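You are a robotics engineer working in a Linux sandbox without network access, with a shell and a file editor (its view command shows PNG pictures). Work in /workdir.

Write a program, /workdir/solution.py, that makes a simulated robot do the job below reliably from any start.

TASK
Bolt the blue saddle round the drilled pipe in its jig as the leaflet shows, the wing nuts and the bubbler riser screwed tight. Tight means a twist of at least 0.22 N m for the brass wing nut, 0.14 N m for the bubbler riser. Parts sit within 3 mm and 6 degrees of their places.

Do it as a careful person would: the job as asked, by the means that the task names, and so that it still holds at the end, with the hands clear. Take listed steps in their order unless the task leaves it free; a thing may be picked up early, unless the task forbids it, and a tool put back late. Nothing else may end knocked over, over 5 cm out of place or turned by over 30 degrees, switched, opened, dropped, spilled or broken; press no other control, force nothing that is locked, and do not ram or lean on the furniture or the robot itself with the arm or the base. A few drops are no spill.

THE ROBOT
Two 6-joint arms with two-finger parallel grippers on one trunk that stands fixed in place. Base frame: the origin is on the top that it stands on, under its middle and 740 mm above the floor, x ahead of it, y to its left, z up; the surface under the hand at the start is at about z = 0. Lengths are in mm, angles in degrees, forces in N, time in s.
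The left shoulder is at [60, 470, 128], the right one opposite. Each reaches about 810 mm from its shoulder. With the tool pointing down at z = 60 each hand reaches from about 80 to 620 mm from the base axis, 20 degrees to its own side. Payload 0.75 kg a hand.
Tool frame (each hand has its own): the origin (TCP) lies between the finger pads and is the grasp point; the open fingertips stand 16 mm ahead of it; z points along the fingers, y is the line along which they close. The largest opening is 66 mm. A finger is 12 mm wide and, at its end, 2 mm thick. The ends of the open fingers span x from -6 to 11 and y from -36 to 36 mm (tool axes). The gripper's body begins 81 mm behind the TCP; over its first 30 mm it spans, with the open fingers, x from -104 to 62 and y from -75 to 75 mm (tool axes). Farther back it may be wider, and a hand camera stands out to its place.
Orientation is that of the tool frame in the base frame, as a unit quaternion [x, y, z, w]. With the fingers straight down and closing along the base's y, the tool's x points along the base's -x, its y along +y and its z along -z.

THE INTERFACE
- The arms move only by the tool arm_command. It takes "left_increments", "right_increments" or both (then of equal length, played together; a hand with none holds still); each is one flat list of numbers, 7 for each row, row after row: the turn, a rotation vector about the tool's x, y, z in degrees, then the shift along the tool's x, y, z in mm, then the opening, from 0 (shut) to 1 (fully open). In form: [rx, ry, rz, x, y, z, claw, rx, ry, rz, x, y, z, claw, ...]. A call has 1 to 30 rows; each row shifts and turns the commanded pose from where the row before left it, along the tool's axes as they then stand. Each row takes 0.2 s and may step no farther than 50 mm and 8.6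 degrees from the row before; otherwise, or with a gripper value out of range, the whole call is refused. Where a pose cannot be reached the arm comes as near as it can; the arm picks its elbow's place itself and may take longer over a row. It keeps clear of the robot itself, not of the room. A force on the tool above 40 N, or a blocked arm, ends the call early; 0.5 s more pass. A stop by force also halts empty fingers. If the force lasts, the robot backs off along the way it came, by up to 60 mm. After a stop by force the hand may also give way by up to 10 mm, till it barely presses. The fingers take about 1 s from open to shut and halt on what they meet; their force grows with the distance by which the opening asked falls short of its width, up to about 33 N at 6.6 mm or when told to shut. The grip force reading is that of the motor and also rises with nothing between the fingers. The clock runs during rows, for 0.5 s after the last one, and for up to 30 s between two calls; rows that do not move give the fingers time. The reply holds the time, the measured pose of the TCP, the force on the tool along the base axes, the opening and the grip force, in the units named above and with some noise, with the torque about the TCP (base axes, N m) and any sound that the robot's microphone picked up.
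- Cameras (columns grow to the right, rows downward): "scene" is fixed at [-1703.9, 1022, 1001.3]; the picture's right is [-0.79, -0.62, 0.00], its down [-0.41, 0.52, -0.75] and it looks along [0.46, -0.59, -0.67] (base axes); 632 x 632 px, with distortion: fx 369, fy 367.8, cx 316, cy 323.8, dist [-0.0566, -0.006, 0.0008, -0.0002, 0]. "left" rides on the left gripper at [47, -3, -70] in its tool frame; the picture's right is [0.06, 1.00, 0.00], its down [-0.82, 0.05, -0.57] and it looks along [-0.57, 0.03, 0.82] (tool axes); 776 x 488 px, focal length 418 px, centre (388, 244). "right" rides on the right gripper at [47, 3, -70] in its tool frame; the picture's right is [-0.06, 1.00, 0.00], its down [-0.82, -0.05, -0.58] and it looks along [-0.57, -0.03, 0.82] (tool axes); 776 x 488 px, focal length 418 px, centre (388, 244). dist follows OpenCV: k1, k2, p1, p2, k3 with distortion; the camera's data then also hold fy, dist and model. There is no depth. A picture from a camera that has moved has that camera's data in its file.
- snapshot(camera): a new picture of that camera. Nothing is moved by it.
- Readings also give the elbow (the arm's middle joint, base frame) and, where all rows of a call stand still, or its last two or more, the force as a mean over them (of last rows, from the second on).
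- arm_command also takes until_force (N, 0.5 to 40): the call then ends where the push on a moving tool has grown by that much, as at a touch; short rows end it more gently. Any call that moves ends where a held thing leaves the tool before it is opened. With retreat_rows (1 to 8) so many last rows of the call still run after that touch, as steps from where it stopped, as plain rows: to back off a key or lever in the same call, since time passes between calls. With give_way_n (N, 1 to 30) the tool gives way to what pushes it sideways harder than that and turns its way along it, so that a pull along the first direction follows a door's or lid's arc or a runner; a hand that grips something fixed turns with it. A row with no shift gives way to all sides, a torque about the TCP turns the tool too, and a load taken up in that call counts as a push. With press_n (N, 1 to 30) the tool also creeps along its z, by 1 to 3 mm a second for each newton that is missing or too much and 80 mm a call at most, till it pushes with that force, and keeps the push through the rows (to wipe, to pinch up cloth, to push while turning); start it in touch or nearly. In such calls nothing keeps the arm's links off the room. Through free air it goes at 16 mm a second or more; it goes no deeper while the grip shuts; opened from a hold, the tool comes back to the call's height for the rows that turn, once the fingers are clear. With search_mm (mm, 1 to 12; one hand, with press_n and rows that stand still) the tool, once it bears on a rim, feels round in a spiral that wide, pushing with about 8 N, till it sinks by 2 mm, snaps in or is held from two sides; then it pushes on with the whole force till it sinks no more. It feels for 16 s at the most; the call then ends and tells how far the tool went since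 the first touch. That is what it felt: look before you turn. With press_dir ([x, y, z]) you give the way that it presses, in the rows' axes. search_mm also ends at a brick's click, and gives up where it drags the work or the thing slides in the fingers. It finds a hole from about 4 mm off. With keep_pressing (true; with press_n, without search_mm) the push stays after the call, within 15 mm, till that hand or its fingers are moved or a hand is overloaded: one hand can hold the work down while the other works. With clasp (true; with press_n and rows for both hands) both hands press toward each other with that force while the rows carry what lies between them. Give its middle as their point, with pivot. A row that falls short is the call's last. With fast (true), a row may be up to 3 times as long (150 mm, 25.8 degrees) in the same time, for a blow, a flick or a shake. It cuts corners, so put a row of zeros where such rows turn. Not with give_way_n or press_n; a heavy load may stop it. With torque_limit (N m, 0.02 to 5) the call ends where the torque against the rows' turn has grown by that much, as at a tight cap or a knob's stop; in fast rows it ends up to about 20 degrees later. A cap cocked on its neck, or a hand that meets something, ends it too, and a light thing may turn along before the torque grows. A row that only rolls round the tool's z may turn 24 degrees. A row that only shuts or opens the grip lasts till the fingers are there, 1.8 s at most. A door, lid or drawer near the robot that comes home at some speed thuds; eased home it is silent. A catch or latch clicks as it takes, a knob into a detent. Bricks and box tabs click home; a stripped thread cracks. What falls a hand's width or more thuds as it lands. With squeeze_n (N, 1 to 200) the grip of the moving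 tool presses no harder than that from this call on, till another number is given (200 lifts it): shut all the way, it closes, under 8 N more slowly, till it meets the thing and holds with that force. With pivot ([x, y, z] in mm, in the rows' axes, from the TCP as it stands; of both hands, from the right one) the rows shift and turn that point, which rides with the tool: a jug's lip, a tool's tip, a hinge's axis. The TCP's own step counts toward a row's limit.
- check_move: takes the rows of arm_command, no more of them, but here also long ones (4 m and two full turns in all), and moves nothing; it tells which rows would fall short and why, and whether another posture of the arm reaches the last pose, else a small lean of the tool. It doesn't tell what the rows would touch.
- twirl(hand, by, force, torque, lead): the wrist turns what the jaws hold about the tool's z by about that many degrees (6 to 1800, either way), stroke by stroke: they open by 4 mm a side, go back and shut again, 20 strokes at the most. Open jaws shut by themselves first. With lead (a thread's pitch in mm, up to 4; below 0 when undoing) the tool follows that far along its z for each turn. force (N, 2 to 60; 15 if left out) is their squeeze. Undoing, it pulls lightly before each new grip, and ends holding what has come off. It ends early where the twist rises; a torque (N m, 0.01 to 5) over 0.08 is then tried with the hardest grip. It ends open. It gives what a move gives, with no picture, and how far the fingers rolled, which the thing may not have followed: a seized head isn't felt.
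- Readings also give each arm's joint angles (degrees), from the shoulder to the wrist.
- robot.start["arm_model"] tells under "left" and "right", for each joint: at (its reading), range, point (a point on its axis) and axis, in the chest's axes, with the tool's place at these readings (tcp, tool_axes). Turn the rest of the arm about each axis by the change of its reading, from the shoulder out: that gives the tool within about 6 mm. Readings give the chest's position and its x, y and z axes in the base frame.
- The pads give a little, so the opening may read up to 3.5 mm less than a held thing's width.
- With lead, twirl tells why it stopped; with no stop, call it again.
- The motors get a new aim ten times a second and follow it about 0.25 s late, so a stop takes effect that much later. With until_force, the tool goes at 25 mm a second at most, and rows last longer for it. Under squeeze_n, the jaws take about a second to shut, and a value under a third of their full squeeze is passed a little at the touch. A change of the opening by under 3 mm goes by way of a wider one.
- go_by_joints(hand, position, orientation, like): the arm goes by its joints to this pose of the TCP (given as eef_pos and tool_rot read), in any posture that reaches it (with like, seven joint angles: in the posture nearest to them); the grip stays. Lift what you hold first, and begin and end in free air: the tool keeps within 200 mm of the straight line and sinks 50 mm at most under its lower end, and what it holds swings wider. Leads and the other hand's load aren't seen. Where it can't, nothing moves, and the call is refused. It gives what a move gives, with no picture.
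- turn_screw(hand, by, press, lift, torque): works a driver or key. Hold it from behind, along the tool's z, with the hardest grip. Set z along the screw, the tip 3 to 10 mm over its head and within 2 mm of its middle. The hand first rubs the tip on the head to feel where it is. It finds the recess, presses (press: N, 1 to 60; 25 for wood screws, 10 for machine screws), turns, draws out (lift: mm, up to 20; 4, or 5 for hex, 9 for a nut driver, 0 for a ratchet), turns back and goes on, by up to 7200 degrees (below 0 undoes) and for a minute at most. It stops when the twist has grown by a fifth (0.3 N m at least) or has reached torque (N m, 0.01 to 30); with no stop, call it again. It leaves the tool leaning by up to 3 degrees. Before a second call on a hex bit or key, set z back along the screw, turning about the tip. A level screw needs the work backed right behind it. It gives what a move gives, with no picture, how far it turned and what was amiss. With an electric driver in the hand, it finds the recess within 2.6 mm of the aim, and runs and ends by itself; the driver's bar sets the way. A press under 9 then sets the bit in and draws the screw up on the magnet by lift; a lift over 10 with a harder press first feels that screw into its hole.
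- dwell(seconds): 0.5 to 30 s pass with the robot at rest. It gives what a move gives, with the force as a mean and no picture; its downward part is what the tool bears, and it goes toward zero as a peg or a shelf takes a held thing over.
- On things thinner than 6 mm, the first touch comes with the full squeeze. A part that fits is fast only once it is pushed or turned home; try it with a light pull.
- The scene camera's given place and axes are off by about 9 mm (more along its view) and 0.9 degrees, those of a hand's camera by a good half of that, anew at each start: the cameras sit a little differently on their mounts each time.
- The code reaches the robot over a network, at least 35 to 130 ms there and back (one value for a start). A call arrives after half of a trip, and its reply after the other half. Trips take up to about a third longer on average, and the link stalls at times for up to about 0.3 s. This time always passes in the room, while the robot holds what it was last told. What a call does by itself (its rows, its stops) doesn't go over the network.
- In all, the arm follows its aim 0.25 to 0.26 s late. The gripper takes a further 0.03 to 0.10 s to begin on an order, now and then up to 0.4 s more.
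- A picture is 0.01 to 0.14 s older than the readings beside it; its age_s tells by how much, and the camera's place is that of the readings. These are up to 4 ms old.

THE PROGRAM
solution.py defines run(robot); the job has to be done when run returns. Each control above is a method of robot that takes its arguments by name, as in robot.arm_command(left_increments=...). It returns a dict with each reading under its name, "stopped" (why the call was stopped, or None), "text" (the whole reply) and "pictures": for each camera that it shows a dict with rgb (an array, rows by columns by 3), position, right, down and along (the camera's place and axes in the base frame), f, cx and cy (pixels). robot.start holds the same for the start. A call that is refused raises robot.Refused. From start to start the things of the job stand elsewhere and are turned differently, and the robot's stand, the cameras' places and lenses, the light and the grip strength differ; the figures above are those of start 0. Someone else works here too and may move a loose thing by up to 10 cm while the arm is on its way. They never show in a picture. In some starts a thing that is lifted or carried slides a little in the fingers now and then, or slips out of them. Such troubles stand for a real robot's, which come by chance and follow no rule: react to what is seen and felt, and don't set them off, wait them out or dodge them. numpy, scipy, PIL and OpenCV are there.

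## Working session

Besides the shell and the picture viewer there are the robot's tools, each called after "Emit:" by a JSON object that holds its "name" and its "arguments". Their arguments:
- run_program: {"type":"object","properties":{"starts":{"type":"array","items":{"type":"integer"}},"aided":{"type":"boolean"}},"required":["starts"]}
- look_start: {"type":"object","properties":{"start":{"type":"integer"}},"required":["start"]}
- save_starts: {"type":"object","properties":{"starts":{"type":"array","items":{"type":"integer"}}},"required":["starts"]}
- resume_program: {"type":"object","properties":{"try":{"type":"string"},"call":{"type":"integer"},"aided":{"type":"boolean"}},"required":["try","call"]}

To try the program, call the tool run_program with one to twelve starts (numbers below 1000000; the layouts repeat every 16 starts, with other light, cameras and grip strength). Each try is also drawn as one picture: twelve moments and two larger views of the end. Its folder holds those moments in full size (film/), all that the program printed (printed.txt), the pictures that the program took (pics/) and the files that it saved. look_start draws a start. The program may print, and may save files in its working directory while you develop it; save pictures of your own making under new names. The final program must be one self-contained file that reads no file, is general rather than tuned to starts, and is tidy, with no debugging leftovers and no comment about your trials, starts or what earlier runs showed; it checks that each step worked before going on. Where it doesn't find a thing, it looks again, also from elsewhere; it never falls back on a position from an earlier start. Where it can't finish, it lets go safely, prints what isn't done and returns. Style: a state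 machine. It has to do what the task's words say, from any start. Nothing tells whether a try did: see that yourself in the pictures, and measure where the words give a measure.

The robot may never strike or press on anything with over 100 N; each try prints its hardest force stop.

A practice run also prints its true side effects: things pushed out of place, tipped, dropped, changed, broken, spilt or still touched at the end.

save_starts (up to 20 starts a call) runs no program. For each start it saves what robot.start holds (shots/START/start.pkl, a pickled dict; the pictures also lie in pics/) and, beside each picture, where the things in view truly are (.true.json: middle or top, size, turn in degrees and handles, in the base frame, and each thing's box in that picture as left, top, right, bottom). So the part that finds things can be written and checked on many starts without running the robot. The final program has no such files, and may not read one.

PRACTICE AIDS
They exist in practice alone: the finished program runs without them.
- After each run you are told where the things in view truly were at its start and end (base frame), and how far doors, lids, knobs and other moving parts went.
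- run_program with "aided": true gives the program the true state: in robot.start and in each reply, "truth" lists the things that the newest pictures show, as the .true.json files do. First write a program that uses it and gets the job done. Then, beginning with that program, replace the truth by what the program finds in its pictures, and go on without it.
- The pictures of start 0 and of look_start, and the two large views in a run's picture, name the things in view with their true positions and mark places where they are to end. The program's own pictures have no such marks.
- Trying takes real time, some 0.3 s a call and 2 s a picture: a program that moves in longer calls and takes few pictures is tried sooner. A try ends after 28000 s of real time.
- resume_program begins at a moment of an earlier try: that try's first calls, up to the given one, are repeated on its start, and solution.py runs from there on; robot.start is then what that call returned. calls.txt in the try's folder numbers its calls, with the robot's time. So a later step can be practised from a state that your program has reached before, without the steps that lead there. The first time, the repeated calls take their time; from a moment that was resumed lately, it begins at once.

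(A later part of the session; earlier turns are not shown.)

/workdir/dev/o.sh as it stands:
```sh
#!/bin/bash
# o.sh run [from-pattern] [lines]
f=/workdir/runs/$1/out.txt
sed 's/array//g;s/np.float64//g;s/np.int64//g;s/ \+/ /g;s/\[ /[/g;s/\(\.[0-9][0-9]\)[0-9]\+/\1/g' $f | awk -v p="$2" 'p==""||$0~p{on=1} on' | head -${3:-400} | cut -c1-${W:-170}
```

```bash
cd /workdir && cat src/e_arm.py src/i_find.py
```

```text
# ---------------------------------------------------------------- the arm

FULL_OPENING, FINGERTIP, PAD_X = 66.0, 16.0, 2.5
DOWN = np.diag([-1.0, 1.0, -1.0, 1.0])


class Trouble(Exception):
    """A step did not work out."""


def finger_solids(opening):
    """Both fingers in the tool frame: the tapered blades first, then their knuckles."""
    blades, knuckles = [], []
    for side in (-1, 1):
        rings = []
        for z, back, front, inner, outer in ((-42.0, -22.6, 20.1, 5.9, 27.4), (15.95, -1.2, 8.9, -0.1, 1.3)):
            y0, y1 = sorted(side * (opening / 2 + y) for y in (inner, outer))
            rings.append([(back, y0, z), (front, y0, z), (front, y1, z), (back, y1, z)])
        blades.append(Solid(rings, lines={0: 0.0}))
        knuckles.append(block(-25, 25.5, side * (opening / 2 + 6), side * (opening / 2 + 45), -55, -42, trust=0))
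    return blades + knuckles


@cache
def hand_solids(opening):
    """The fingers, their slides, the camera, the gripper's body and the wrist."""
    return finger_solids(opening) + [
        block(-25, 25.5, -opening / 2 - 45, opening / 2 + 45, -81, -55), block(35, 80, -24, 24, -110, -56),
        block(-35, 62, -75, 75, -130, -81), block(-104, 62, -32, 32, -160, -81), block(-45, 45, -45, 45, -250, -160)]


class Arm:
    """The right arm. Poses given to it and taken from it are true ones: the calibration is applied here.

    The joints stick, so each is commanded past its goal by a lead that depends on the way it moves.
    """

    def __init__(self, robot):
        self.robot = robot
        self.offsets, self.mount, self.base = np.zeros(6), CAMERA_MOUNT, np.eye(4)
        camera = self.camera_as_read(robot.start["pictures"]["right"])
        self.bias = (camera @ inv(CAMERA_MOUNT))[:3, 3] - robot.start["right_eef_pos"]
        self.take(robot.start)
        self.command, self.claw = self.read, self.opening
        self.learned = np.zeros((2, 6))

    @staticmethod
    def camera_as_read(data):
        u, _, v = np.linalg.svd(np.array([data["right"], data["down"], data["along"]], float).T)
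        return frame(data["position"], u @ v)

    def take(self, reply):
        self.reply = reply
        self.read = frame(self.bias + reply["right_eef_pos"], Rotation.from_quat(reply["right_tool_rot"]).as_matrix())
        self.opening = reply["right_opening"]

    @property
    def q(self):
        return joints_for(self.read) + self.offsets

    @property
    def tool(self):
        return self.base @ forward(self.q)

    def joints(self, tool):
        return joints_for(inv(self.base) @ tool)

    def look(self):
        data = self.robot.snapshot(camera="right")["pictures"]["right"]
        self.read = self.camera_as_read(data) @ inv(CAMERA_MOUNT)
        return self.develop(data, self.opening)

    def develop(self, data, opening):
        picture = Picture(data)
        picture.q_read = joints_for(self.camera_as_read(data) @ inv(CAMERA_MOUNT))
        picture.opening = opening
        self.register(picture)
        return picture

    def register(self, picture, margin=4):
        """Give the picture its true pose and mark what the fingers cover."""
        picture.tool = self.base @ forward(picture.q_read + self.offsets)
        picture.camera = picture.tool @ self.mount
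        picture.view = inv(picture.camera)
        mask = np.zeros(picture.blind.shape, np.uint8)
        for solid in finger_solids(picture.opening):
            corners = picture.project(apply(inv(self.mount), solid.rings.reshape(-1, 3)))
            cv2.fillConvexPoly(mask, cv2.convexHull(np.rint(corners).astype(np.int32)), 1)
        picture.set_blind(cv2.dilate(mask, cv2.getStructuringElement(cv2.MORPH_ELLIPSE, (2 * margin + 1,) * 2)) > 0)

    def lead(self, q, way):
        reach = (306 * np.sin(np.radians(q[1] + 11.3)) + FOREARM * np.sin(np.radians(q[1] + q[2]))) / 100
        rising = np.array([0.2, 0.0, 0.2, 0.05, 0.05, 0.2]) + self.learned[1]
        falling = np.array([-0.2, min(-0.4, 0.6 - 0.45 * reach), -0.65, -0.05, -0.05, -0.2]) + self.learned[0]
        return np.where(way > 0, rising, falling)

    def path(self, start, goal, step, swing):
        """Evenly spaced poses up to goal; the roll goes the way that stays within the wrist's range."""
        tip = swing_to(start[:3, 2], goal[:3, 2])
        roll = yaw_of((turn(tip) @ start[:3, :3]).T @ goal[:3, :3])
        wrist = joints_for(goal)[5] - joints_for(start)[5]
        roll = wrist + wrap(roll - wrist)
        shift = goal[:3, 3] - start[:3, 3]
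        count = max(1, int(np.ceil(max(norm(shift) / step, np.hypot(norm(tip), roll) / swing))))
        return [frame(start[:3, 3] + k * shift, turn(k * tip) @ start[:3, :3] @ turn([0, 0, k * roll]))
                for k in np.arange(1, count + 1) / count]

    def arc(self, start, goal, step, swing):
        """Poses up to goal with all joints turning evenly."""
        a, b = self.joints(start), self.joints(goal)
        count = 1 + int(max(1.2 * norm(goal[:3, 3] - start[:3, 3]) / step, norm((b - a) * [1, 1, 1, 1, 1, 0.4]) / swing))
        return [self.base @ forward(a + k * (b - a)) for k in np.arange(1, count + 1) / count]

    def strain(self, tool):
        """How awkward a pose is for the arm; infinite if it cannot be held."""
        q = self.joints(tool)
        span = norm(tool[:3, 3] - HAND * tool[:3, 2] - SHOULDER)
        if span > 600 or q[4] < 12 or (q < JOINT_LOW + 4).any() or (q > JOINT_HIGH - 4).any():
            return np.inf
        return (max(span - 550, 0) / 25) ** 2 + (q[5] / 170) ** 4

    def send(self, commands, claw=None, hold=0, **options):
        """Play commanded poses, given as they would be read."""
        self.claw = self.claw if claw is None else claw
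        grip = float(np.clip(self.claw / FULL_OPENING, 0, 1))
        longer = 3 if options.get("fast") else 1
        rows = []
        for command in commands:
            step = six(inv(self.command) @ command)
            pieces = int(max(norm(step[:3]) / 49.0, norm(step[3:]) / 8.4) / longer) + 1
            for k in range(pieces, 0, -1):
                step = six(inv(self.command) @ command) / k
                step = np.r_[step[:3].round(1), step[3:].round(2)]
                rows.append([*step[3:], *step[:3], grip])
                self.command = self.command @ pose(*step)
        rows += [[0.0] * 6 + [grip]] * hold
        for first in range(0, len(rows), 30):
            self.take(self.robot.arm_command(
                right_increments=[float(v) for row in rows[first:first + 30] for v in row], **options))
            if self.reply["stopped"] or "out of reach" in self.reply["text"]:
                self.command = self.read
                return False
        return True

    def follow(self, poses, claw=None, hold=0, learn=True, slack=0.12, **options):
        """Go through true poses, leading each joint by its friction."""
        at, aim = self.q, joints_for(self.command) + self.offsets
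        way, turned_at, commands = np.zeros(6), at, []
        for target in poses:
            q = self.joints(target)
            moving = np.abs(q - at) > slack
            turned_at = np.where(moving & (np.sign(q - at) != way), at, turned_at)
            way, at = np.where(moving, np.sign(q - at), way), np.where(moving, q, at)
            aim = np.where(moving, q + self.lead(q, way), aim)
            commands.append(forward(np.clip(aim - self.offsets, JOINT_LOW + 0.5, JOINT_HIGH - 0.5)))
        done = self.send(commands, claw, hold, **options)
        if done and learn:
            for j in np.flatnonzero(np.abs(at - turned_at) > 0.6):
                miss = np.clip(at[j] - self.q[j], -0.6, 0.6)
                self.learned[:, j] += miss * np.where([way[j] < 0, way[j] > 0], 0.5, 0.15)
            self.learned = np.clip(self.learned, -1.2, 1.2)
        return done

    def move(self, *goals, step=40.0, swing=7.5, **how):
        poses, start = [], self.tool
        for goal in goals:
            poses += self.path(start, goal, step, swing)
            start = goal
        return self.follow(poses, **how)

    def levers(self, point):
        """Where a point of the tool is, and how it goes for each degree of the three big joints."""
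        q = self.q
        return slopes(lambda big: apply(self.base @ forward(np.r_[big, q[3:]]), point), q[:3])

    def idle(self):
        """The command under which none of the three big joints is about to slip."""
        q = self.q
        return np.r_[(q + (self.lead(q, 1) + self.lead(q, -1)) / 2)[:3], (joints_for(self.command) + self.offsets)[3:]]

    def creep(self, change, rows=2, **options):
        """Turn some joints by a little, while the others stay stuck where they are."""
        q, way = self.q, np.sign(change)
        aim = joints_for(self.command) + self.offsets
        edge = q + self.lead(q, way) - 0.08 * way
        aim = np.where(way, way * np.maximum(way * aim, way * edge) + change, self.idle())
        step = gap(forward(aim - self.offsets), self.command)
        return self.send([nudged(self.command, step * np.sqrt(k / rows)) for k in range(1, rows + 1)], **options)

    def line_up(self, point, target, above, within, height=0.8, tries=16):
        """Creep until a point of the tool stands above a target, such that the shoulder alone can take it there."""
        for _ in range(tries):
            at, levers = self.levers(point)
            shear = np.eye(3)
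            shear[:2, 2] = -levers[:2, 1] / levers[2, 1]
            miss, levers = shear @ (target - at) + [0, 0, above], shear @ levers
            if norm(miss[:2]) < within and abs(miss[2]) < height:
                return True
            change = np.zeros(6)
            change[[0, 2]] = np.linalg.solve(levers[:2, ::2], miss[:2])
            change[[0, 2]] *= np.abs(change[[0, 2]]) * norm(levers[:2, ::2].T) > 0.65 * within
            rise = miss[2] - levers[2] @ change[:3]
            change[1] = rise / levers[2, 1] * (abs(rise) > 0.7 * height)
            if not self.creep(np.sign(change) * np.clip(0.8 * np.abs(change), 0.05, 1.0)):
                break
        return False

    def sink(self, depth, point, **options):
        """Lower a point of the tool by turning the shoulder alone."""
        return self.creep(np.eye(6)[1] * (0.08 - depth / self.levers(point)[1][2, 1]), 2 + int(abs(depth) / 2), **options)

    def resync(self, command=None):
        """Give the command outright, since the robot may have changed it. For free air only."""
        self.command = forward(self.idle() - self.offsets) if command is None else command
        try:
            self.take(self.robot.go_by_joints(
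                hand="right", position=(self.command[:3, 3] - self.bias).tolist(), like=self.reply["right_joint angles"],
                orientation=Rotation.from_matrix(self.command[:3, :3]).as_quat().tolist()))
        except self.robot.Refused:
            print('  refused resync')  #dbg
            self.command = self.read if command is None else command
# ---------------------------------------------------------------- finding things in pictures

def hiders(picture, thing, others):
    """Those of the other things that may stand between the camera and this one."""
    eye, sight = picture.camera[:3, 3], thing.middle - picture.camera[:3, 3]
    line = eye + np.linspace(0, 1, 30)[:, None] * sight
    return [other.body(picture) for other in others if other.distance(line).min() < thing.kind.size]


def best_views(pictures, thing, others, count):
    """The pictures that show most of a thing."""
    points = apply(thing.pose, thing.mesh.cloud[::max(1, len(thing.mesh.cloud) // 40)])
    worth = []
    for picture in pictures:
        seen = apply(picture.view, points)
        shown = picture.shows(picture.project(seen)) & (seen[:, 2] > 20)
        shown[shown] = ~hidden(seen[shown], hiders(picture, thing, others))
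        worth.append((shown.mean() > 0.4) * shown.mean() ** 2 / norm(seen.mean(0)))
    return [pictures[i] for i in np.argsort(worth)[::-1][:count] if worth[i] > 0]


def hue_share(pictures, thing, others=()):
    """The share of a thing's visible surface that has its hues."""
    shares = []
    for picture in pictures:
        mask = picture.silhouette([thing.body(picture)]) & ~picture.blind
        pixels = np.argwhere(cv2.erode(mask.astype(np.uint8), np.ones((3, 3))))[:, ::-1]
        shares += [picture.likeness(thing.kind.hues.values(), pixels).mean()] if len(pixels) else []
    return float(np.mean(shares)) if shares else 0.0


def refine(pictures, thing, sigmas, others=(), reaches=(4, 2.5, 1.5, 1.0, 1.0), centre=None):
    """The thing fitted to the pictures. The sigmas tell how far it may be off along and about the axes of centre."""
    centre = pose(*thing.middle) if centre is None else centre
    screens = [(p, *body, False) for p in pictures for body in hiders(p, thing, others)]

    def placed(x):
        return centre @ pose(*x) @ inv(centre) @ thing.pose

    fit = Fit(lambda x: [(p, thing.mesh, p.view @ placed(x), True) for p in pictures] + screens,
              np.zeros(6), np.zeros(6), precision(sigmas), reaches, spacing=3.0 if thing.kind.size < 30 else 6.0)
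    support = sum(fit.support[i] * fit.seen[i] for i in fit.seen) / (sum(fit.seen.values()) + 15)
    fitted = Thing(thing.mesh, placed(fit.x), thing.kind)
    fitted.support, fitted.share = support, hue_share(pictures, fitted)
    fitted.last = np.float64(fit.support.get(len(pictures) - 1, 0))
    fitted.merit = support * min(1.0, 0.3 + 1.5 * fitted.share)
    return fitted


def identify(pictures, kind, point, span, attitudes, others=(), keep=2):
    """The likeliest pose of a thing whose middle lies within span of a point of the table, or None."""
    views = best_views(pictures, Thing(kind.mesh, pose(*point) @ attitudes[0], kind), others, 3)
    if not views:
        return None
    scale = min(norm(apply(p.view, [*point, 10])) for p in views) / views[0].f
    spread = 4 if max(kind.size / 12, span / 8) > 2 * scale else 2
    shifts = grid(*[about(span, 0.8 * spread * scale)] * 2, [0])
    ranking = []
    for attitude in attitudes:
        start = pose(*point) @ attitude
        outlines = [Outline(p, kind.mesh, p.view @ start, spacing=max(3, kind.size / scale / 9)) for p in views]
        merit = sum(o.weights.sum() * o.sweep(o.picture.view @ start, shifts @ o.picture.camera[:3, :3], spread)
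                    for o in outlines) / (sum(o.weights.sum() for o in outlines) + 5)
        ranking.append((merit.max(), pose(*shifts[merit.argmax()]) @ start))
    ranking.sort(key=lambda entry: -entry[0])
    fits = []
    for _, place in ranking[:keep]:
        lean = 0.5 if lean_of(place) < 1 else 5
        fits.append(refine(views, Thing(kind.mesh, place, kind), (5, 5, 1.5, lean, lean, 10), others))
    return max(fits, key=lambda thing: thing.merit)


def turned_to_hole(pictures, pipe):
    """The pipe rolled so that its hole is where the pictures show it, or else at the side that they don't show."""
    axes = pose(*pipe.pose[:3, 3], rz=np.degrees(np.arctan2(pipe.pose[1, 0], pipe.pose[0, 0])))
    rolls, disc = about(180, 2), np.r_[circle(2, PIPE_RADIUS, 4), circle(4.2, PIPE_RADIUS - 0.5, 8)]
    places = [axes @ pose(x, rx=roll) for x, roll in grid(about(6, 2), rolls)]
    spots = np.array([apply(place, disc) for place in places])
    total, views = np.zeros(len(places)), np.zeros(len(places))
    for picture in pictures:
        pixels = [picture.project(apply(picture.view, spots + x * axes[:3, 0])) for x in (0, -15, 15)]
        hole, left, right = (picture.look_up(picture.smooth[..., 1], p).mean(1) + 10 for p in pixels)
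        facing = (unit(picture.camera[:3, 3] - spots[:, 0]) * [place[:3, 2] for place in places]).sum(1)
        weight = np.all([picture.shows(p).all(1) for p in pixels], 0) * np.maximum(facing - 0.25, 0)
        total, views = total + weight * (1 - hole / np.minimum(left, right)), views + weight
    darkness = total / (views + 0.1)
    best = darkness.argmax() if darkness.max() > 0.25 else (views - 1e-3 * np.array([lean_of(p) for p in places])).argmin()
    print('  hole', darkness.max().round(2), six(inv(axes) @ places[best]))  #dbg
    return Thing(PIPE, places[best], PIPES, pipe.merit)


def roll_by_print(picture, axes):
    """How far the pipe is rolled about the x of some level axes, told by the red print along it; None if none shows."""
    angles, ends = about(80, 1), np.r_[-80:-46:0.5, 46:80:0.5]
    normals = np.c_[0 * angles, -np.sin(np.radians(angles)), np.cos(np.radians(angles))] @ axes[:3, :3].T
    spots = axes[:3, 3] + PIPE_RADIUS * normals[:, None] + ends[:, None] * axes[:3, 0]
    pixels = picture.project(apply(picture.view, spots))
    shown = picture.shows(pixels) & ((unit(picture.camera[:3, 3] - spots) * normals[:, None]).sum(-1) > 0.2)
    chroma = picture.look_up(picture.chroma, pixels)
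    shown &= chroma[..., 0] > chroma[..., 1] - 0.1
    if shown.sum() < 500:
        return None
    ink = shown * np.clip(chroma.sum(-1) - np.median(chroma[shown].sum(-1)) - 0.04, 0, 0.3)
    ink = ink.sum(1) / (shown.sum(1) + 10)
    near = np.abs(angles - angles[np.convolve(ink, np.ones(19), "same").argmax()]) < 14
    print('  ink', ink[near].mean().round(3), ink[~near].mean().round(3), shown[near].sum(1).min())  #dbg
    if ink[near].mean() < 0.008 + 3 * ink[~near].mean() or shown[near].sum(1).min() < 30:
        return None
    middle = np.average(angles[near], weights=ink[near])
    return middle - np.sign(middle) * PRINT_ANGLE


def blobs(pictures, kind, known, area, count):
    """Points of the table, within area (x0, x1, y0, y1), round which the pictures show a kind's hues."""
    step = max(2.0, kind.radius / 10)
    xs, ys = np.arange(*area[:2], step), np.arange(*area[2:], step)
    points = grid(xs, ys)
    sums = np.zeros((len(kind.hues), 2, len(points)))
    for picture in pictures:
        taken = picture.silhouette([thing.body(picture) for thing in known], 3)
        for (total, views), (height, hue) in zip(sums, kind.hues.items()):
            seen = apply(picture.view, np.c_[points, np.full(len(points), height)])
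            pixels = picture.project(seen)
            shown = np.flatnonzero(picture.shows(pixels) & (seen[:, 2] > 20) & ~picture.look_up(taken, pixels))
            weight = (300 / norm(seen[shown])) ** 2
            total[shown] += weight * picture.likeness([hue], pixels[shown])
            views[shown] += weight

    def share(layer, radius):
        total, views = (cv2.GaussianBlur(a.reshape(len(xs), -1), (0, 0), radius / 2 / step).ravel() for a in layer)
        return total / (views + 0.25)

    merit = np.max([share(layer, kind.radius) - share(layer, 3 * kind.radius) for layer in sums], 0)
    for thing in known:
        if thing.mesh is LEAFLET:
            merit[thing.distance(np.c_[points, np.ones(len(points))]) < 14] = 0
    found = []
    while len(found) < count and merit.max() > 0.02:
        found.append(points[merit.argmax()])
        merit[norm(points - found[-1]) < min(1.8 * kind.radius, 60)] = 0
    return found


def search(pictures, kind, known, area, count=1, fallen=False):
    """Up to count things of a kind in an area, the likeliest first."""
    boards = [thing for thing in known if thing.mesh in BOARDS and (fallen or thing.mesh is RACK and kind.size < 20)]
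    known = [thing for thing in known if thing not in boards]
    span = 9 if kind.size < 50 else 0.45 * kind.size
    found = []
    for point in blobs(pictures, kind, known, area, 6 if fallen else 14):
        attitudes = kind.upright
        if fallen:
            floor = max([BOARDS[board.mesh] for board in boards if board.distance([*point, 1]) < 0], default=0)
            attitudes = attitudes + [pose(z=floor) @ attitude for attitude in kind.fallen + (attitudes if floor else [])]
        found = sorted(filter(None, [*found, identify(pictures, kind, point, span, attitudes, known)]), key=lambda t: -t.merit)
        found = [t for i, t in enumerate(found) if all(norm(t.middle - u.middle) > 12 for u in found[:i])][:count]
        if len(found) == count and found[-1].merit > 0.7:
            break
    found = [thing for thing in found if thing.merit > 0.45]
    return [turned_to_hole(pictures, pipe) for pipe in found] if kind is PIPES else found


def mat_hue(pictures):
    """The hue of the bench's mat, which fills most of the pictures."""
    chroma = np.concatenate([picture.chroma[~picture.blind][::50] for picture in pictures])
    counts, xs, ys = np.histogram2d(*chroma.T, bins=about(0.8, 0.02))
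    i, k = np.unravel_index(cv2.GaussianBlur(counts, (0, 0), 1.5).argmax(), counts.shape)
    return xs[i] + 0.01, ys[k] + 0.01, 0.07


def mat_share(pictures, points):
    """For each row of points, the share of the mat in what the pictures show there."""
    hue, total, views = mat_hue(pictures), 0, 1
    for picture in pictures:
        seen = apply(picture.view, points)
        pixels = picture.project(seen)
        shown = picture.shows(pixels) & (seen[..., 2] > 20)
        total, views = total + (shown * picture.likeness([hue], pixels)).sum(-1), views + shown.sum(-1)
    return total / views


def spot_leaflet(pictures, near):
    """A leaflet that stands at the edge of the bench."""
    shifts, best = grid(about(130, 3), about(260, 8), [0]), (0, pose(*near))
    face = grid([5], about(200, 40), [0, 40, 80]) @ [[1, 0, 0], [0, 1, 0], [0.58, 0, 1]]
    covered = np.exp(-8 * mat_share(pictures, face + [*near, 0] + shifts[:, None]))
    for yaw in about(7.5, 1.5):
        start = pose(*near, rz=yaw)
        merit = covered * sum(Outline(p, LEAFLET, p.view @ start, spacing=25, whole=True).sweep(
            p.view @ start, shifts @ p.camera[:3, :3], 4) for p in pictures)
        best = max(best, (merit.max(), pose(*shifts[merit.argmax()]) @ start), key=lambda entry: entry[0])
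    return Thing(LEAFLET, best[1], merit=best[0])


def free_spot(pictures, things):
    """A patch of bare mat, in easy reach, on which a part can be set down."""
    spots = np.array([radial(azimuth, radius, 0)[:3, 3] for azimuth, radius in grid(range(-25, 90, 4), range(240, 480, 20))])
    room = np.min([thing.distance(spots + 4 * UP) for thing in things], 0)
    bare = mat_share(pictures, spots[:, None] + np.concatenate([circle(radius, 0, 12) for radius in (20, 45, 70)]))
    return spots[(np.minimum(room, 130) + 200 * bare - np.abs(norm(spots[:, :2] - SHOULDER[:2]) - 350) / 5).argmax()]
```

```bash
cd /workdir && W=170 dev/o.sh 022_start8 'drive|twist|>> tighten|seated wing|seated bubbler|overdo' 120 | tail -90; ls runs/022_start8; cat dev/build.py
```

```text
 at [-0.43 0.17 10.29 -5.14 3.88 -0.66] [-1.8, -3.2, 9.7]
 regrip 13.2 [-0.17 0.76 4.62 -0.09 0.19 -153.37] [([260.0, -189.0, 75.0], 27.0, 1, [64.0, 87.0]), ([340.0, -190.0, 74.0], -112.0, 0, [63.0, 86.0])]
 drive True 3.5 159.9 [-0.04, 0.06, 0.09] [2.8, 2.6, -0.9] [0.05 -0.17 3.63] 13.2 [([260.0, -190.0, 74.0], 74.0, 1, [63.0, 86.0]), ([340.0, -190.0, 74.0], -112.0, 0, [63.
>> check wing nut 514.2
 seated wing nut 0.77 0.79 [0.07 0.38 0.19 -1.28 0.14 5.4 ] [-39.7 0.05 63.39 -1. -1.08 -101.93] [([260.0, -190.0, 74.0], 78.0, 0, [63.0, 86.0]), ([340.0, -190.0, 74.0], 
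 seated saddle outlet 0.68 0.68 [-0.31 -0.71 -0.49 -0.17 2.34 -0.25] [0.99 -0.55 48.7 1.32 1.14 89.99] [([301.0, -190.0, 72.0], 90.0, 1, [48.0, 95.0])]
>> choose wing nut 514.2
== choose wing nut @ call 369 shot 95
>> true_pipe wing nut 514.2
 ink 0.04 0.0 68
 roll 2.79 0.97 [([301.0, -190.0, 48.0], -90.0, 0, [31.0, 65.0])]
>> choose wing nut 520.0
== choose wing nut @ call 371 shot 96
>> tighten wing nut 520.0
 seated wing nut 0.77 0.8 [0. -0.85 -0.97 1.18 -0.28 -0.29] [40.3 -0.43 62.74 0.2 0.17 -112.33] [([260.0, -190.0, 74.0], 78.0, 0, [63.0, 86.0]), ([340.0, -190.0, 74.0], -
 drive True 6.5 124.4 [0.0, 0.02, 0.11] [2.1, 2.1, -2.0] [1.02 -0.56 5.1 ] 15.7 [([260.0, -190.0, 74.0], 78.0, 0, [63.0, 86.0]), ([341.0, -190.0, 74.0], 142.0, 1, [62.0, 
 drive True 6.2 124.4 [-0.03, 0.08, 0.05] [2.8, 3.3, -1.5] [0.72 -0.57 4.52] 16.0 [([260.0, -190.0, 74.0], 78.0, 0, [63.0, 86.0]), ([341.0, -190.0, 73.0], -38.0, 1, [61.0
 drive True 5.6 124.3 [-0.04, 0.0, 0.1] [2.7, 3.4, -1.2] [0.57 -1.61 3.37] 16.3 [([260.0, -190.0, 74.0], 78.0, 0, [63.0, 86.0]), ([340.0, -190.0, 73.0], 142.0, 0, [61.0, 
 drive True 4.9 124.4 [-0.03, 0.04, 0.05] [3.4, 2.0, -1.9] [0.22 -0.49 3.82] 16.1 [([260.0, -190.0, 74.0], 78.0, 0, [63.0, 86.0]), ([340.0, -190.0, 72.0], -38.0, 1, [60.0
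 drive True 4.3 124.4 [-0.02, 0.06, 0.09] [2.8, 3.2, -1.7] [0.24 -0.8 2.89] 16.2 [([260.0, -190.0, 74.0], 78.0, 0, [63.0, 86.0]), ([340.0, -190.0, 72.0], 142.0, 0, [60.0,
>> choose wing nut 555.7
== choose wing nut @ call 385 shot 97
>> tighten wing nut 555.7
 seated wing nut 0.78 0.79 [-0.07 -0.61 -0.27 1.1 -0.32 0.04] [-39.77 -0.57 63.11 0.08 -0.33 -101.9 ] [([260.0, -190.0, 74.0], 78.0, 0, [63.0, 86.0]), ([340.0, -190.0, 71
 drive True 6.9 124.3 [0.02, -0.01, 0.1] [2.2, 2.5, -1.1] [0.76 -0.04 5.31] 15.7 [([260.0, -190.0, 74.0], -29.0, 0, [62.0, 86.0]), ([340.0, -190.0, 71.0], 145.0, 0, [60.0
 drive True 6.5 124.2 [-0.05, -0.06, 0.07] [1.4, 2.1, -1.2] [0.35 -0.03 6.39] 15.8 [([260.0, -190.0, 73.0], 152.0, 0, [62.0, 85.0]), ([340.0, -190.0, 71.0], 145.0, 0, [60
 drive True 5.9 124.6 [-0.04, 0.05, 0.08] [2.4, 3.0, -0.7] [-0.79 0.03 5.47] 15.7 [([259.0, -190.0, 73.0], -28.0, 1, [61.0, 85.0]), ([340.0, -190.0, 71.0], 145.0, 0, [60.
 drive True 5.3 124.3 [-0.03, 0.03, 0.07] [2.2, 3.7, 0.9] [0.01 0.28 4.41] 15.7 [([260.0, -190.0, 72.0], 152.0, 0, [60.0, 84.0]), ([340.0, -190.0, 71.0], 145.0, 0, [60.0,
 drive True 4.7 124.2 [-0.02, 0.02, 0.1] [1.7, 3.9, -0.3] [0.18 -0.1 3.93] 15.9 [([260.0, -190.0, 71.0], -28.0, 1, [60.0, 83.0]), ([340.0, -190.0, 71.0], 145.0, 0, [60.0,
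>> choose wing nut 591.0
== choose wing nut @ call 399 shot 98
>> tighten wing nut 591.0
 seated wing nut 0.7 0.75 [0.45 0.2 0.18 -0.51 -0.48 3.27] [-39.32 -0.14 60.42 -0.38 -0.6 -25.42] [([260.0, -190.0, 71.0], -25.0, 0, [60.0, 83.0]), ([340.0, -190.0, 71.0]
 drive True 4.2 124.5 [0.05, -0.02, 0.06] [1.3, 3.0, -1.5] [0.56 -0.53 3.18] 15.9 [([260.0, -190.0, 71.0], 151.0, 1, [59.0, 83.0]), ([340.0, -190.0, 71.0], 145.0, 0, [60.
 drive True 3.6 124.5 [-0.02, 0.01, 0.08] [2.7, 2.9, 0.9] [1.44 -0.61 3.42] 16.1 [([260.0, -190.0, 70.0], -28.0, 1, [58.0, 82.0]), ([340.0, -190.0, 71.0], 145.0, 0, [60.0
 drive True 3.0 124.7 [0.03, 0.0, 0.06] [0.2, 2.6, -0.8] [0.35 0.09 1.65] 15.8 [([260.0, -190.0, 70.0], 151.0, 0, [58.0, 81.0]), ([340.0, -190.0, 71.0], 145.0, 0, [60.0, 
 drive True 2.3 124.6 [-0.01, 0.0, 0.06] [2.8, 4.3, -3.0] [-0.48 -0.2 2.18] 16.2 [([260.0, -190.0, 69.0], -28.0, 1, [57.0, 81.0]), ([340.0, -190.0, 71.0], 145.0, 0, [60.0
 drive True 1.7 124.4 [-0.01, -0.03, 0.11] [1.3, 4.4, -2.2] [-0.78 -0.23 -0.14] 15.8 [([260.0, -191.0, 68.0], 151.0, 1, [57.0, 80.0]), ([340.0, -190.0, 71.0], 145.0, 0, [
>> choose wing nut 632.9
== choose wing nut @ call 413 shot 99
>> tighten wing nut 632.9
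 seated wing nut 0.81 0.81 [0.05 -0.69 0.64 -0.19 -0.33 2.52] [40.76 -0.3 60.52 -0.08 -0.38 -35.37] [([340.0, -190.0, 71.0], 145.0, 0, [60.0, 83.0])]
 drive True 4.3 124.4 [0.04, -0.02, 0.08] [2.3, 2.5, 0.1] [0.29 0.12 4.05] 16.1 [([341.0, -190.0, 71.0], -36.0, 1, [59.0, 83.0])]
 drive True 3.7 124.3 [0.02, -0.05, 0.09] [2.4, 3.2, -1.1] [0.67 -0.47 3.16] 15.9 [([340.0, -190.0, 70.0], 143.0, 1, [58.0, 82.0])]
 drive True 3.1 124.2 [-0.02, -0.05, 0.08] [3.3, 3.7, 0.5] [-0.11 -0.41 3.26] 15.9 [([340.0, -190.0, 70.0], -37.0, 1, [58.0, 81.0])]
 drive True 2.4 124.0 [-0.02, 0.0, 0.1] [3.5, 2.8, -0.7] [-0.02 -0.63 1.56] 15.7 [([340.0, -190.0, 69.0], 143.0, 1, [57.0, 81.0])]
 drive True 1.8 124.1 [-0.09, 0.01, 0.1] [3.5, 3.8, -1.3] [0.22 -1.14 1.15] 15.7 [([340.0, -190.0, 68.0], -37.0, 1, [57.0, 80.0])]
>> choose wing nut 673.5
== choose wing nut @ call 427 shot 100
>> tighten wing nut 673.5
 seated wing nut 0.74 0.76 [-0.42 -0.61 -0.13 0.53 1.25 4.57] [40.28 -0.21 57.25 0.1 1.38 -33.06] [([340.0, -190.0, 68.0], -33.0, 0, [57.0, 80.0])]
 drive True 1.1 124.6 [-0.02, 0.0, 0.13] [3.7, 2.3, -1.2] [0.31 -1.11 0.35] 15.9 [([340.0, -190.0, 68.0], 143.0, 0, [56.0, 80.0])]
 ! 434 stopped in row 20 (right hand): the torque grew by the amount asked; the commanded pose is now the measured one ["right joints allow a turn about the tool's z of: 
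 drive False 0.4 38.6 [-0.07, 0.03, -0.02] [0.5, 0.9, -0.4] [0.15 -0.13 0.47] 15.8 [([340.0, -190.0, 68.0], 49.0, 1, [56.0, 79.0])]
 twist 42.6 41.9 [-0.11, 0.11, 0.23] 16.8 3.6
 twist 46.6 45.8 [-0.13, 0.12, 0.28] 16.8 4.1
 twist 50.6 49.6 [-0.15, 0.09, 0.29] 16.7 5.2
 twist 54.6 53.4 [-0.07, 0.01, 0.31] 16.7 5.1
 twist 58.6 57.7 [-0.04, -0.08, 0.33] 17.2 5.5
 twist 62.6 61.4 [-0.03, -0.08, 0.35] 17.2 5.2
 twist 66.6 65.7 [0.04, -0.11, 0.34] 17.1 6.4
 twist 70.6 69.4 [-0.1, -0.02, 0.42] 17.2 6.1
 twist 74.6 73.7 [-0.16, 0.13, 0.35] 17.2 6.8
 twist 78.6 77.6 [-0.14, -0.07, 0.43] 17.2 10.0
 twist 82.6 81.4 [-0.04, 0.02, 0.44] 17.8 10.2
>> choose wing nut 715.2
== choose wing nut @ call 448 shot 101
>> tighten wing nut 715.2
 seated wing nut 0.7 0.77 [0.11 0.16 0.52 -0.2 0.58 4.23] [-39.66 -0.18 57.81 -0.34 0.52 -24.64] [([260.0, -190.0, 69.0], 155.0, 1, [57.0, 81.0]), ([340.0, -190.0, 68.0],
 ! 453 stopped in row 9 (right hand): the torque grew by the amount asked; the commanded pose is now the measured one ["right joints allow a turn about the tool's z of: [
 drive False 1.6 -54.8 [0.01, -0.04, 0.05] [-1.1, -0.6, 1.7] [-0.15 1.02 -0.9 ] 16.7 [([260.0, -190.0, 69.0], 152.0, 1, [57.0, 81.0]), ([340.0, -190.0, 68.0], 11.0, 1, [5
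 twist -50.8 -50.7 [0.12, 0.16, 0.38] 17.3 7.4
 twist -46.8 -47.3 [0.02, 0.11, 0.44] 17.4 7.7
>> choose wing nut 731.0
== choose bubbler riser @ call 458 shot 102
>> fetch bubbler riser 731.0
 grip bubbler riser 1.2 (([0., 0., 72.]), ([2.5, 0. , 8. ]), ((15), (0), (0)))
 pick 16 0.46 0.47 [0.27 -0.04 -0.33 0.32 -0.29 6.29]
 pick 2 0.48 0.49 [-0.08 -0.08 0.23 -0.13 -0.05 5.28]
 settled [-1.3 0.52 -0.79 0.25 0.23 -0.04]
 shut 25.9 32.6 [-1.49 0.42 -0.41 0.23 0.35 -0.04]
 load 0.56 25.9 [-0.07 -0.73 -0.2 0.54 0.2 0.54]
>> fit bubbler riser 742.9
 load 0.62 25.7 [0.13 -0.29 -0.19 0.19 0.01 0.6 ]
 seated saddle outlet 0.6 0.63 [-0.49 0.54 -0.03 0.1 -0.92 0.11] [0.5 -0.01 48.67 0.69 0.33 90.1 ] [([301.0, -190.0, 72.0], 90.0, 1, [49.0, 94.0])]
 load 0.62 25.7 [0.07 0.03 -0.07 -0.04 -0.01 0.7 ]
 gate 13.5 (0, 0) [-0. -0.] jig 0.81 [-0.09 0.31 16.04 -0.23 0.21 0.34]
 at [-0.22 0.64 8.1 -0.86 0.89 0.33] [0.4, -0.1, 2.8]
 regrip 25.8 [0.52 -0.19 7.69 0.18 -0.04 -152.92] [([301.0, -190.0, 132.0], -150.0, 1, [88.0, 176.0])]
 drive True 6.5 159.8 [-0.1, 0.14, 0.06] [2.6, 1.3, 0.7] [0.02 -1.05 5.82] 25.8 [([301.0, -191.0, 131.0], -109.0, 0, [87.0, 175.0])]
calls.txt
film
film.png
fits.pkl
log.pkl
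out.txt
pics
printed.txt
solution.py
states.pkl
import glob,sys,pickle,base64,zlib
"""build.py final | dev [files] [run@call]"""
parts=[open(f).read().strip('\n') for f in sorted(glob.glob('/workdir/src/*.py'))]
s='\n\n\n'.join(parts)+'\n'
if sys.argv[1]=='final': s=''.join(l for l in s.splitlines(True) if not l.rstrip().endswith('#dbg'))
else:
    for f in sys.argv[2:]:
        if '@' in f:
            run,call=f.split('@');st=pickle.load(open(f'/workdir/runs/{run}/states.pkl','rb'))[int(call)]
            s+=f"\nCALL0={call}\nSTATE={base64.b64encode(zlib.compress(st[1])).decode()!r}\n";print('state',st[0])
        else: s+='\n\n'+open(f).read()
    s+=open('/workdir/dev/wrap.py').read()
compile(s,'solution.py','exec')
open('/workdir/solution.py','w').write(s)
```

```bash
cd /workdir && W=150 dev/o.sh 022_start8 '.' 2000 | tail -75; cat runs/022_start8/printed.txt | head -30; cat dev/wrap.py; cat dev/mock.py
```

```text
 over -85.4 -86.1 [-0.05, 0.01, 0.24] 25.8 [([301.0, -191.0, 127.0], -151.0, 1, [83.0, 171.0])]
 over -81.4 -82.0 [-0.08, 0.12, 0.34] 26.0 [([301.0, -191.0, 127.0], -151.0, 1, [83.0, 171.0])]
 over -77.4 -78.4 [-0.03, 0.15, 0.48] 25.7 [([301.0, -191.0, 127.0], -151.0, 1, [83.0, 171.0])]
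 over -73.4 -74.4 [-0.06, -0.03, 0.44] 25.8 [([301.0, -191.0, 127.0], -151.0, 1, [83.0, 171.0])]
 over -69.4 -70.2 [-0.07, 0.05, 0.39] 25.8 [([301.0, -191.0, 127.0], -151.0, 1, [83.0, 171.0])]
 over -65.4 -66.2 [-0.07, 0.02, 0.34] 25.7 [([301.0, -191.0, 127.0], -151.0, 1, [83.0, 171.0])]
 over -61.4 -62.3 [-0.04, 0.01, 0.31] 25.7 [([301.0, -191.0, 127.0], -151.0, 1, [83.0, 171.0])]
 over -57.4 -58.1 [-0.02, 0.2, 0.39] 26.0 [([301.0, -191.0, 127.0], -151.0, 1, [83.0, 171.0])]
 over -53.4 -54.7 [0.03, -0.02, 0.5] 25.8 [([300.0, -191.0, 127.0], -151.0, 1, [83.0, 172.0])]
 over -49.4 -50.3 [-0.03, 0.1, 0.45] 25.9 [([300.0, -191.0, 127.0], -151.0, 1, [83.0, 172.0])]
 over -45.4 -46.6 [-0.09, 0.08, 0.36] 25.9 [([300.0, -191.0, 127.0], -151.0, 1, [83.0, 172.0])]
 over -41.4 -42.5 [0.0, 0.12, 0.28] 25.7 [([300.0, -191.0, 127.0], -151.0, 1, [83.0, 172.0])]
 over -37.4 -38.6 [-0.03, 0.1, 0.35] 25.8 [([300.0, -191.0, 127.0], -151.0, 1, [83.0, 172.0])]
 over -33.4 -34.5 [-0.01, 0.1, 0.43] 25.8 [([300.0, -191.0, 127.0], -151.0, 1, [83.0, 172.0])]
 over -29.4 -30.8 [-0.01, 0.17, 0.49] 25.8 [([300.0, -191.0, 127.0], -151.0, 1, [83.0, 172.0])]
 over -25.4 -26.7 [-0.1, 0.09, 0.42] 25.9 [([300.0, -191.0, 127.0], -151.0, 0, [83.0, 172.0])]
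 over -21.4 -22.8 [0.04, -0.05, 0.35] 25.9 [([300.0, -191.0, 127.0], -151.0, 1, [83.0, 172.0])]
 over -17.4 -18.3 [0.03, 0.07, 0.3] 25.8 [([300.0, -191.0, 127.0], -151.0, 0, [83.0, 171.0])]
 over -13.4 -14.6 [0.04, 0.02, 0.39] 25.7 [([300.0, -190.0, 127.0], -151.0, 0, [83.0, 171.0])]
 over -9.4 -11.1 [0.08, 0.05, 0.49] 25.7 [([300.0, -190.0, 127.0], -151.0, 0, [83.0, 171.0])]
 over -5.4 -7.1 [-0.06, 0.33, 0.55] 25.6 [([300.0, -190.0, 127.0], -151.0, 0, [83.0, 171.0])]
 over -1.4 -2.5 [0.1, 0.1, 0.35] 25.8 [([300.0, -190.0, 127.0], -151.0, 0, [83.0, 171.0])]
 over 2.6 1.6 [-0.06, 0.11, 0.32] 25.6 [([300.0, -190.0, 127.0], -151.0, 0, [83.0, 171.0])]
 over 6.6 5.7 [-0.09, 0.08, 0.25] 25.7 [([301.0, -189.0, 127.0], -151.0, 1, [83.0, 171.0])]
 over 10.6 9.0 [-0.07, -0.01, 0.48] 25.7 [([301.0, -189.0, 127.0], -151.0, 1, [83.0, 171.0])]
 over 14.6 13.2 [0.13, -0.12, 0.51] 25.3 [([301.0, -189.0, 127.0], -151.0, 1, [83.0, 171.0])]
 over 18.6 16.6 [-0.11, 0.03, 0.44] 26.1 [([301.0, -189.0, 127.0], -151.0, 1, [83.0, 171.0])]
 over 22.6 21.0 [0.03, -0.09, 0.36] 26.1 [([301.0, -190.0, 127.0], -151.0, 1, [83.0, 171.0])]
 over 26.6 25.1 [-0.11, 0.0, 0.26] 26.0 [([301.0, -190.0, 127.0], -151.0, 1, [83.0, 171.0])]
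 over 30.6 29.1 [0.01, 0.15, 0.31] 25.8 [([301.0, -190.0, 127.0], -151.0, 1, [82.0, 171.0])]
 over 34.6 32.8 [0.11, 0.03, 0.46] 25.8 [([301.0, -190.0, 127.0], -151.0, 1, [82.0, 171.0])]
 over 38.6 36.8 [0.0, -0.1, 0.47] 25.4 [([301.0, -190.0, 127.0], -151.0, 1, [82.0, 171.0])]
 over 42.6 40.8 [-0.05, -0.09, 0.44] 25.8 [([301.0, -190.0, 127.0], -151.0, 1, [82.0, 171.0])]
 over 46.6 45.4 [0.0, 0.04, 0.35] 25.7 [([301.0, -190.0, 127.0], -151.0, 1, [82.0, 171.0])]
 over 50.6 49.1 [-0.24, -0.01, 0.24] 25.7 [([301.0, -190.0, 127.0], -151.0, 1, [82.0, 171.0])]
 over 54.6 53.3 [-0.16, 0.09, 0.4] 25.7 [([301.0, -190.0, 127.0], -151.0, 1, [82.0, 171.0])]
 over 58.6 57.0 [-0.08, -0.04, 0.54] 25.7 [([301.0, -190.0, 127.0], -151.0, 1, [82.0, 171.0])]
 over 62.6 60.8 [-0.12, -0.01, 0.46] 25.8 [([301.0, -190.0, 127.0], -151.0, 1, [82.0, 171.0])]
 over 66.6 64.9 [-0.11, -0.02, 0.43] 25.8 [([301.0, -190.0, 127.0], -151.0, 1, [82.0, 171.0])]
 over 70.6 69.3 [-0.12, -0.01, 0.29] 25.7 [([301.0, -190.0, 127.0], -151.0, 1, [82.0, 171.0])]
 over 74.6 73.0 [-0.12, -0.05, 0.34] 25.7 [([301.0, -190.0, 127.0], -151.0, 1, [82.0, 171.0])]
 over 78.6 77.0 [-0.1, -0.06, 0.45] 25.7 [([301.0, -190.0, 127.0], -151.0, 1, [82.0, 171.0])]
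 over 82.6 80.7 [-0.14, -0.01, 0.49] 26.0 [([301.0, -190.0, 127.0], -151.0, 1, [82.0, 171.0])]
 over 86.6 84.8 [-0.06, -0.02, 0.45] 26.0 [([301.0, -190.0, 127.0], -151.0, 1, [82.0, 171.0])]
 over 90.6 88.8 [-0.09, 0.03, 0.36] 26.0 [([301.0, -190.0, 127.0], -151.0, 1, [82.0, 171.0])]
 over 94.6 93.1 [-0.14, 0.01, 0.22] 25.9 [([301.0, -190.0, 127.0], -151.0, 1, [82.0, 171.0])]
 over 98.6 97.0 [-0.2, 0.15, 0.36] 25.7 [([301.0, -190.0, 127.0], -151.0, 1, [82.0, 171.0])]
 over 102.6 100.9 [-0.12, 0.18, 0.44] 26.1 [([301.0, -190.0, 127.0], -151.0, 1, [82.0, 171.0])]
 over 106.6 104.5 [-0.12, 0.03, 0.46] 26.2 [([301.0, -190.0, 127.0], -151.0, 1, [82.0, 171.0])]
 over 110.6 108.8 [-0.16, 0.22, 0.38] 26.2 [([301.0, -190.0, 127.0], -151.0, 1, [82.0, 171.0])]
 over 114.6 113.0 [-0.14, 0.23, 0.34] 26.2 [([301.0, -190.0, 127.0], -151.0, 1, [82.0, 171.0])]
 over 118.6 117.0 [-0.15, 0.15, 0.31] 26.1 [([301.0, -190.0, 127.0], -151.0, 1, [82.0, 171.0])]
 over 122.6 121.1 [-0.06, 0.17, 0.41] 26.1 [([301.0, -190.0, 127.0], -151.0, 1, [82.0, 171.0])]
 over 126.6 124.5 [-0.12, 0.06, 0.51] 26.1 [([301.0, -190.0, 127.0], -151.0, 1, [82.0, 171.0])]
 over 130.6 128.8 [-0.13, 0.13, 0.49] 26.2 [([301.0, -190.0, 127.0], -151.0, 1, [82.0, 171.0])]
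 over 134.6 132.8 [0.0, -0.02, 0.3] 26.2 [([301.0, -190.0, 127.0], -151.0, 1, [82.0, 171.0])]
 over 138.6 137.0 [-0.03, 0.09, 0.28] 25.6 [([301.0, -190.0, 127.0], -151.0, 1, [83.0, 171.0])]
 over 142.6 141.1 [-0.01, 0.08, 0.34] 25.6 [([301.0, -190.0, 127.0], -151.0, 1, [83.0, 171.0])]
 over 146.6 145.1 [-0.05, 0.21, 0.43] 26.3 [([301.0, -190.0, 127.0], -151.0, 0, [83.0, 171.0])]
 over 150.6 148.9 [-0.12, 0.24, 0.45] 26.3 [([301.0, -190.0, 127.0], -151.0, 0, [83.0, 171.0])]
 over 154.6 153.1 [-0.1, 0.03, 0.39] 26.4 [([300.0, -191.0, 127.0], -151.0, 1, [83.0, 171.0])]
 over 158.6 157.4 [0.09, 0.03, 0.35] 26.4 [([300.0, -191.0, 127.0], -151.0, 1, [83.0, 172.0])]
 over 162.6 161.3 [0.07, 0.03, 0.24] 26.3 [([300.0, -191.0, 127.0], -151.0, 1, [83.0, 171.0])]
 over 166.6 165.5 [0.04, 0.11, 0.36] 25.8 [([300.0, -190.0, 127.0], -151.0, 0, [83.0, 171.0])]
 seated wing nut 0.65 0.71 [0.59 -0.1 -0.3 -0.34 -0.29 5.33] [-39.18 -0.43 57.46 -0.52 0.31 148.21] [([260.0, -190.0, 69.0], 148.0, 1, [57.0, 81.0]), 
 ! 604 stopped in row 4 (right hand): the torque grew by the amount asked; the commanded pose is now the measured one ["right joints allow a turn abou
 drive False 1.3 -76.1 [-0.06, -0.07, -0.03] [0.1, 0.1, -0.7] [-3.53 4.9 1.06] 15.7 [([261.0, -191.0, 71.0], 148.0, 2, [59.0, 83.0]), ([341.0, -191.0,
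 over -72.1 -71.4 [-0.18, -0.11, 0.27] 16.2 [([262.0, -191.0, 73.0], 148.0, 4, [60.0, 85.0]), ([341.0, -191.0, 68.0], 12.0, 4, [56.0, 81.0])]
 over -68.1 -67.5 [0.04, -0.15, 0.18] 16.3 [([262.0, -191.0, 74.0], 148.0, 5, [61.0, 87.0]), ([342.0, -191.0, 68.0], 12.0, 5, [55.0, 81.0])]
 over -64.1 -63.5 [0.03, -0.1, 0.16] 16.6 [([262.0, -192.0, 75.0], 148.0, 5, [62.0, 88.0]), ([342.0, -191.0, 69.0], 12.0, 5, [55.0, 82.0])]
 over -60.1 -59.3 [0.12, 0.03, 0.16] 17.1 [([263.0, -192.0, 75.0], 148.0, 6, [62.0, 89.0]), ([342.0, -192.0, 69.0], 12.0, 6, [55.0, 82.0])]
 over -56.1 -55.5 [0.13, -0.07, 0.27] 17.2 [([263.0, -192.0, 76.0], 148.0, 6, [62.0, 89.0]), ([342.0, -192.0, 69.0], 12.0, 6, [55.0, 82.0])]
 over -52.1 -51.9 [-0.49, -0.16, 0.55] 17.0 [([263.0, -192.0, 76.0], 148.0, 6, [63.0, 90.0]), ([342.0, -192.0, 69.0], 12.0, 6, [56.0, 83.0])]
 ! 611 stopped in row 3 (right hand): the held thing left the tool; the commanded pose is now the measured one ["right joints allow a turn about the t
 over -48.1 -48.1 [-0.03, -0.11, 0.06] 16.3 [([263.0, -192.0, 78.0], 148.0, 7, [65.0, 92.0]), ([343.0, -192.0, 70.0], 12.0, 7, [56.0, 84.0])]
a turn about the tool's z of: [220.0, -120.0]", 'stopped in row 3 (right hand): the held thing left the tool; the commanded pose is now the measured one']
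    over -48.1 -48.1 [-0.03, -0.11, 0.06] 16.3 [([263.0, -192.0, 78.0], 148.0, 7, [65.0, 92.0]), ([343.0, -192.0, 70.0], 12.0, 7, [56.0, 84.0])]
 cpu 128


# ======== dev wrapper
import pickle, contextlib, traceback, io, base64, zlib, sys, time as _time
np.set_printoptions(suppress=True, linewidth=200, precision=2)
class Log:
    def __init__(s,r): s.r=r; s.start=r.start; s.log=[('start',{},s.strip(r.start))]; s.Refused=r.Refused; s.n=0; s.shots=0; s.fits=[]; s.states={}; s.last_truth=r.start.get('truth') or []
    def strip(s,d): return {k:({c:{a:b for a,b in p.items() if a!='rgb'} for c,p in v.items()} if k=='pictures' else v) for k,v in d.items()}
    def __getattr__(s,n):
        if n.startswith('__'): raise AttributeError(n)
        def f(**kw):
            s.n+=1
            d=getattr(s.r,n)(**kw); s.log.append((n,kw,s.strip(d))); s.shots+=n=='snapshot'
            if d.get('truth'): s.last_truth=d['truth']
            if d.get('stopped') or 'out of reach' in d['text'] or d.get('sound') or d.get('sounds'): print('   !',s.n,d.get('stopped'),[l for l in d['text'].split('\n') if not l.startswith(('left_','right_','chest','time'))])
            return d
        return f
_look=Arm.look
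def _look2(s):
    p=_look(s);p.index=LOG.shots-1;return p
Arm.look=_look2
_refine=refine
def refine(pictures,thing,*a,**k):
    r=_refine(pictures,thing,*a,**k)
    LOG.fits.append((thing.kind.name,[(getattr(p,'index',-1),p.view@r.pose,p.view@thing.pose) for p in pictures],r.merit,r.pose));return r
def _shared():
    out={k:v for k,v in globals().items() if isinstance(v,(Mesh,Kind))}
    return {**out,'LOG':LOG}
class _P(pickle.Pickler):
    def persistent_id(s,o):
        if isinstance(o,(Mesh,Kind,Log)): return next((('g',k) for k,v in _shared().items() if v is o),None)
        if isinstance(o,type) and globals().get(o.__name__) is o and o.__module__==Arm.__module__: return ('g',o.__name__)
        if isinstance(o,Picture): return ('g','_nothing')
_nothing=None
class _U(pickle.Unpickler):
    def persistent_load(s,k): return globals()[k[1]]
def checkpoint(name,obj):
    b=io.BytesIO();_P(b).dump(obj);LOG.states[CALL0+LOG.n]=(name,b.getvalue());print(f'== {name} @ call {CALL0+LOG.n} shot {LOG.shots}')
def restored():
    return _U(io.BytesIO(zlib.decompress(base64.b64decode(STATE)))).load()
def truth(name):
    return [(o['centre'],o['yaw'],o['tilt'],o['foot_top_z']) for o in LOG.last_truth if o['name'].endswith(name)]
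CALL0=globals().get('CALL0',0);STATE=globals().get('STATE')
_body=globals().get('body') or run
def run(robot):
    robot=Log(robot);globals()['LOG']=robot;t0=_time.process_time()
    try:
        with open('out.txt','w') as f, contextlib.redirect_stdout(f):
            try: _body(robot)
            except Exception: traceback.print_exc(file=f); print('CRASH',traceback.format_exc()[-200:])
    finally:
        pickle.dump(robot.log,open('log.pkl','wb'));pickle.dump(robot.fits,open('fits.pkl','wb'));pickle.dump(robot.states,open('states.pkl','wb'))
    print(''.join(open('out.txt').readlines()[-2:])[-300:],'cpu',round(_time.process_time()-t0))
"""mock.py run call: the state machine on a perfect robot with perfect sight, to catch slips of the pen"""
exec(open("/workdir/dev/lib.py").read())
import time
RUN=sys.argv[1];J=job_at(RUN,int(sys.argv[2]));H=J.hand;A=H.arm

N=Job.__new__(Job);Hand0=Hand;Hand=lambda r:H;Job.__init__(N,None);Hand=Hand0
N.overview=shots(RUN,J,range(13));J=N
for t in H.things:
    if t.kind: t.kind=t.kind
class R:
    Refused=KeyError
    def __init__(s): s.t=0;s.at=A.command.copy();s.open=66;s.calls=0;s.pics=0
    def reply(s,stopped=None,tz=0):
        return dict(time_s=round(s.t,1),right_eef_pos=s.at[:3,3]-A.bias,right_tool_rot=Rotation.from_matrix(s.at[:3,:3]).as_quat(),right_opening=s.open,stopped=stopped,text='',
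            right_wrist_force=[0,0,0],right_wrist_torque=[0,0,tz],right_finger_force=0,**{'right_joint angles':[0]*7})
    def arm_command(s,right_increments,**k):
        rows=np.reshape(right_increments,(-1,7));assert 0<len(rows)<=30;s.calls+=1
        m=3 if k.get('fast') else 1
        for r in rows:
            assert norm(r[:3])<=8.6*m and norm(r[3:6])<=50*m
            s.at=s.at@pose(*r[3:6],*r[:3]);s.t+=.2;s.open=66*r[6] or 24
            q=joints_for(s.at);assert (q>JOINT_LOW-.1).all() and (q<JOINT_HIGH+.1).all(),q
        s.t+=.6
        low=J.step and J.step.part and J.step.twist and J.step.height<.5
        return s.reply('torque' if low and 'torque_limit' in k else None,1)
    def go_by_joints(s,hand,position,orientation,like):
        s.at=frame(position+A.bias,Rotation.from_quat(orientation).as_matrix());return s.reply()
    def snapshot(s,camera):
        c=s.at@CAMERA_MOUNT;s.pics+=1
        return dict(pictures=dict(right=dict(rgb=np.zeros((488,776,3),np.uint8),f=418,cx=388,cy=244,position=c[:3,3],right=c[:3,0],down=c[:3,1],along=c[:3,2])))
A.robot=H.robot=J.robot=R();A.lead=lambda q,w:np.zeros(6)
def refine(p,t,*a,**k):
    r=Thing(t.mesh,t.pose,t.kind,.8);r.support=r.last=np.float64(.8);return r
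Calibration.see_jig=lambda *a,**k:True
rolls=[5,0,0,0]
def roll_by_print(*a): return rolls.pop(0)
t0=time.time();J.run(J.choose);print(A.robot.calls,A.robot.pics,time.time()-t0)
```

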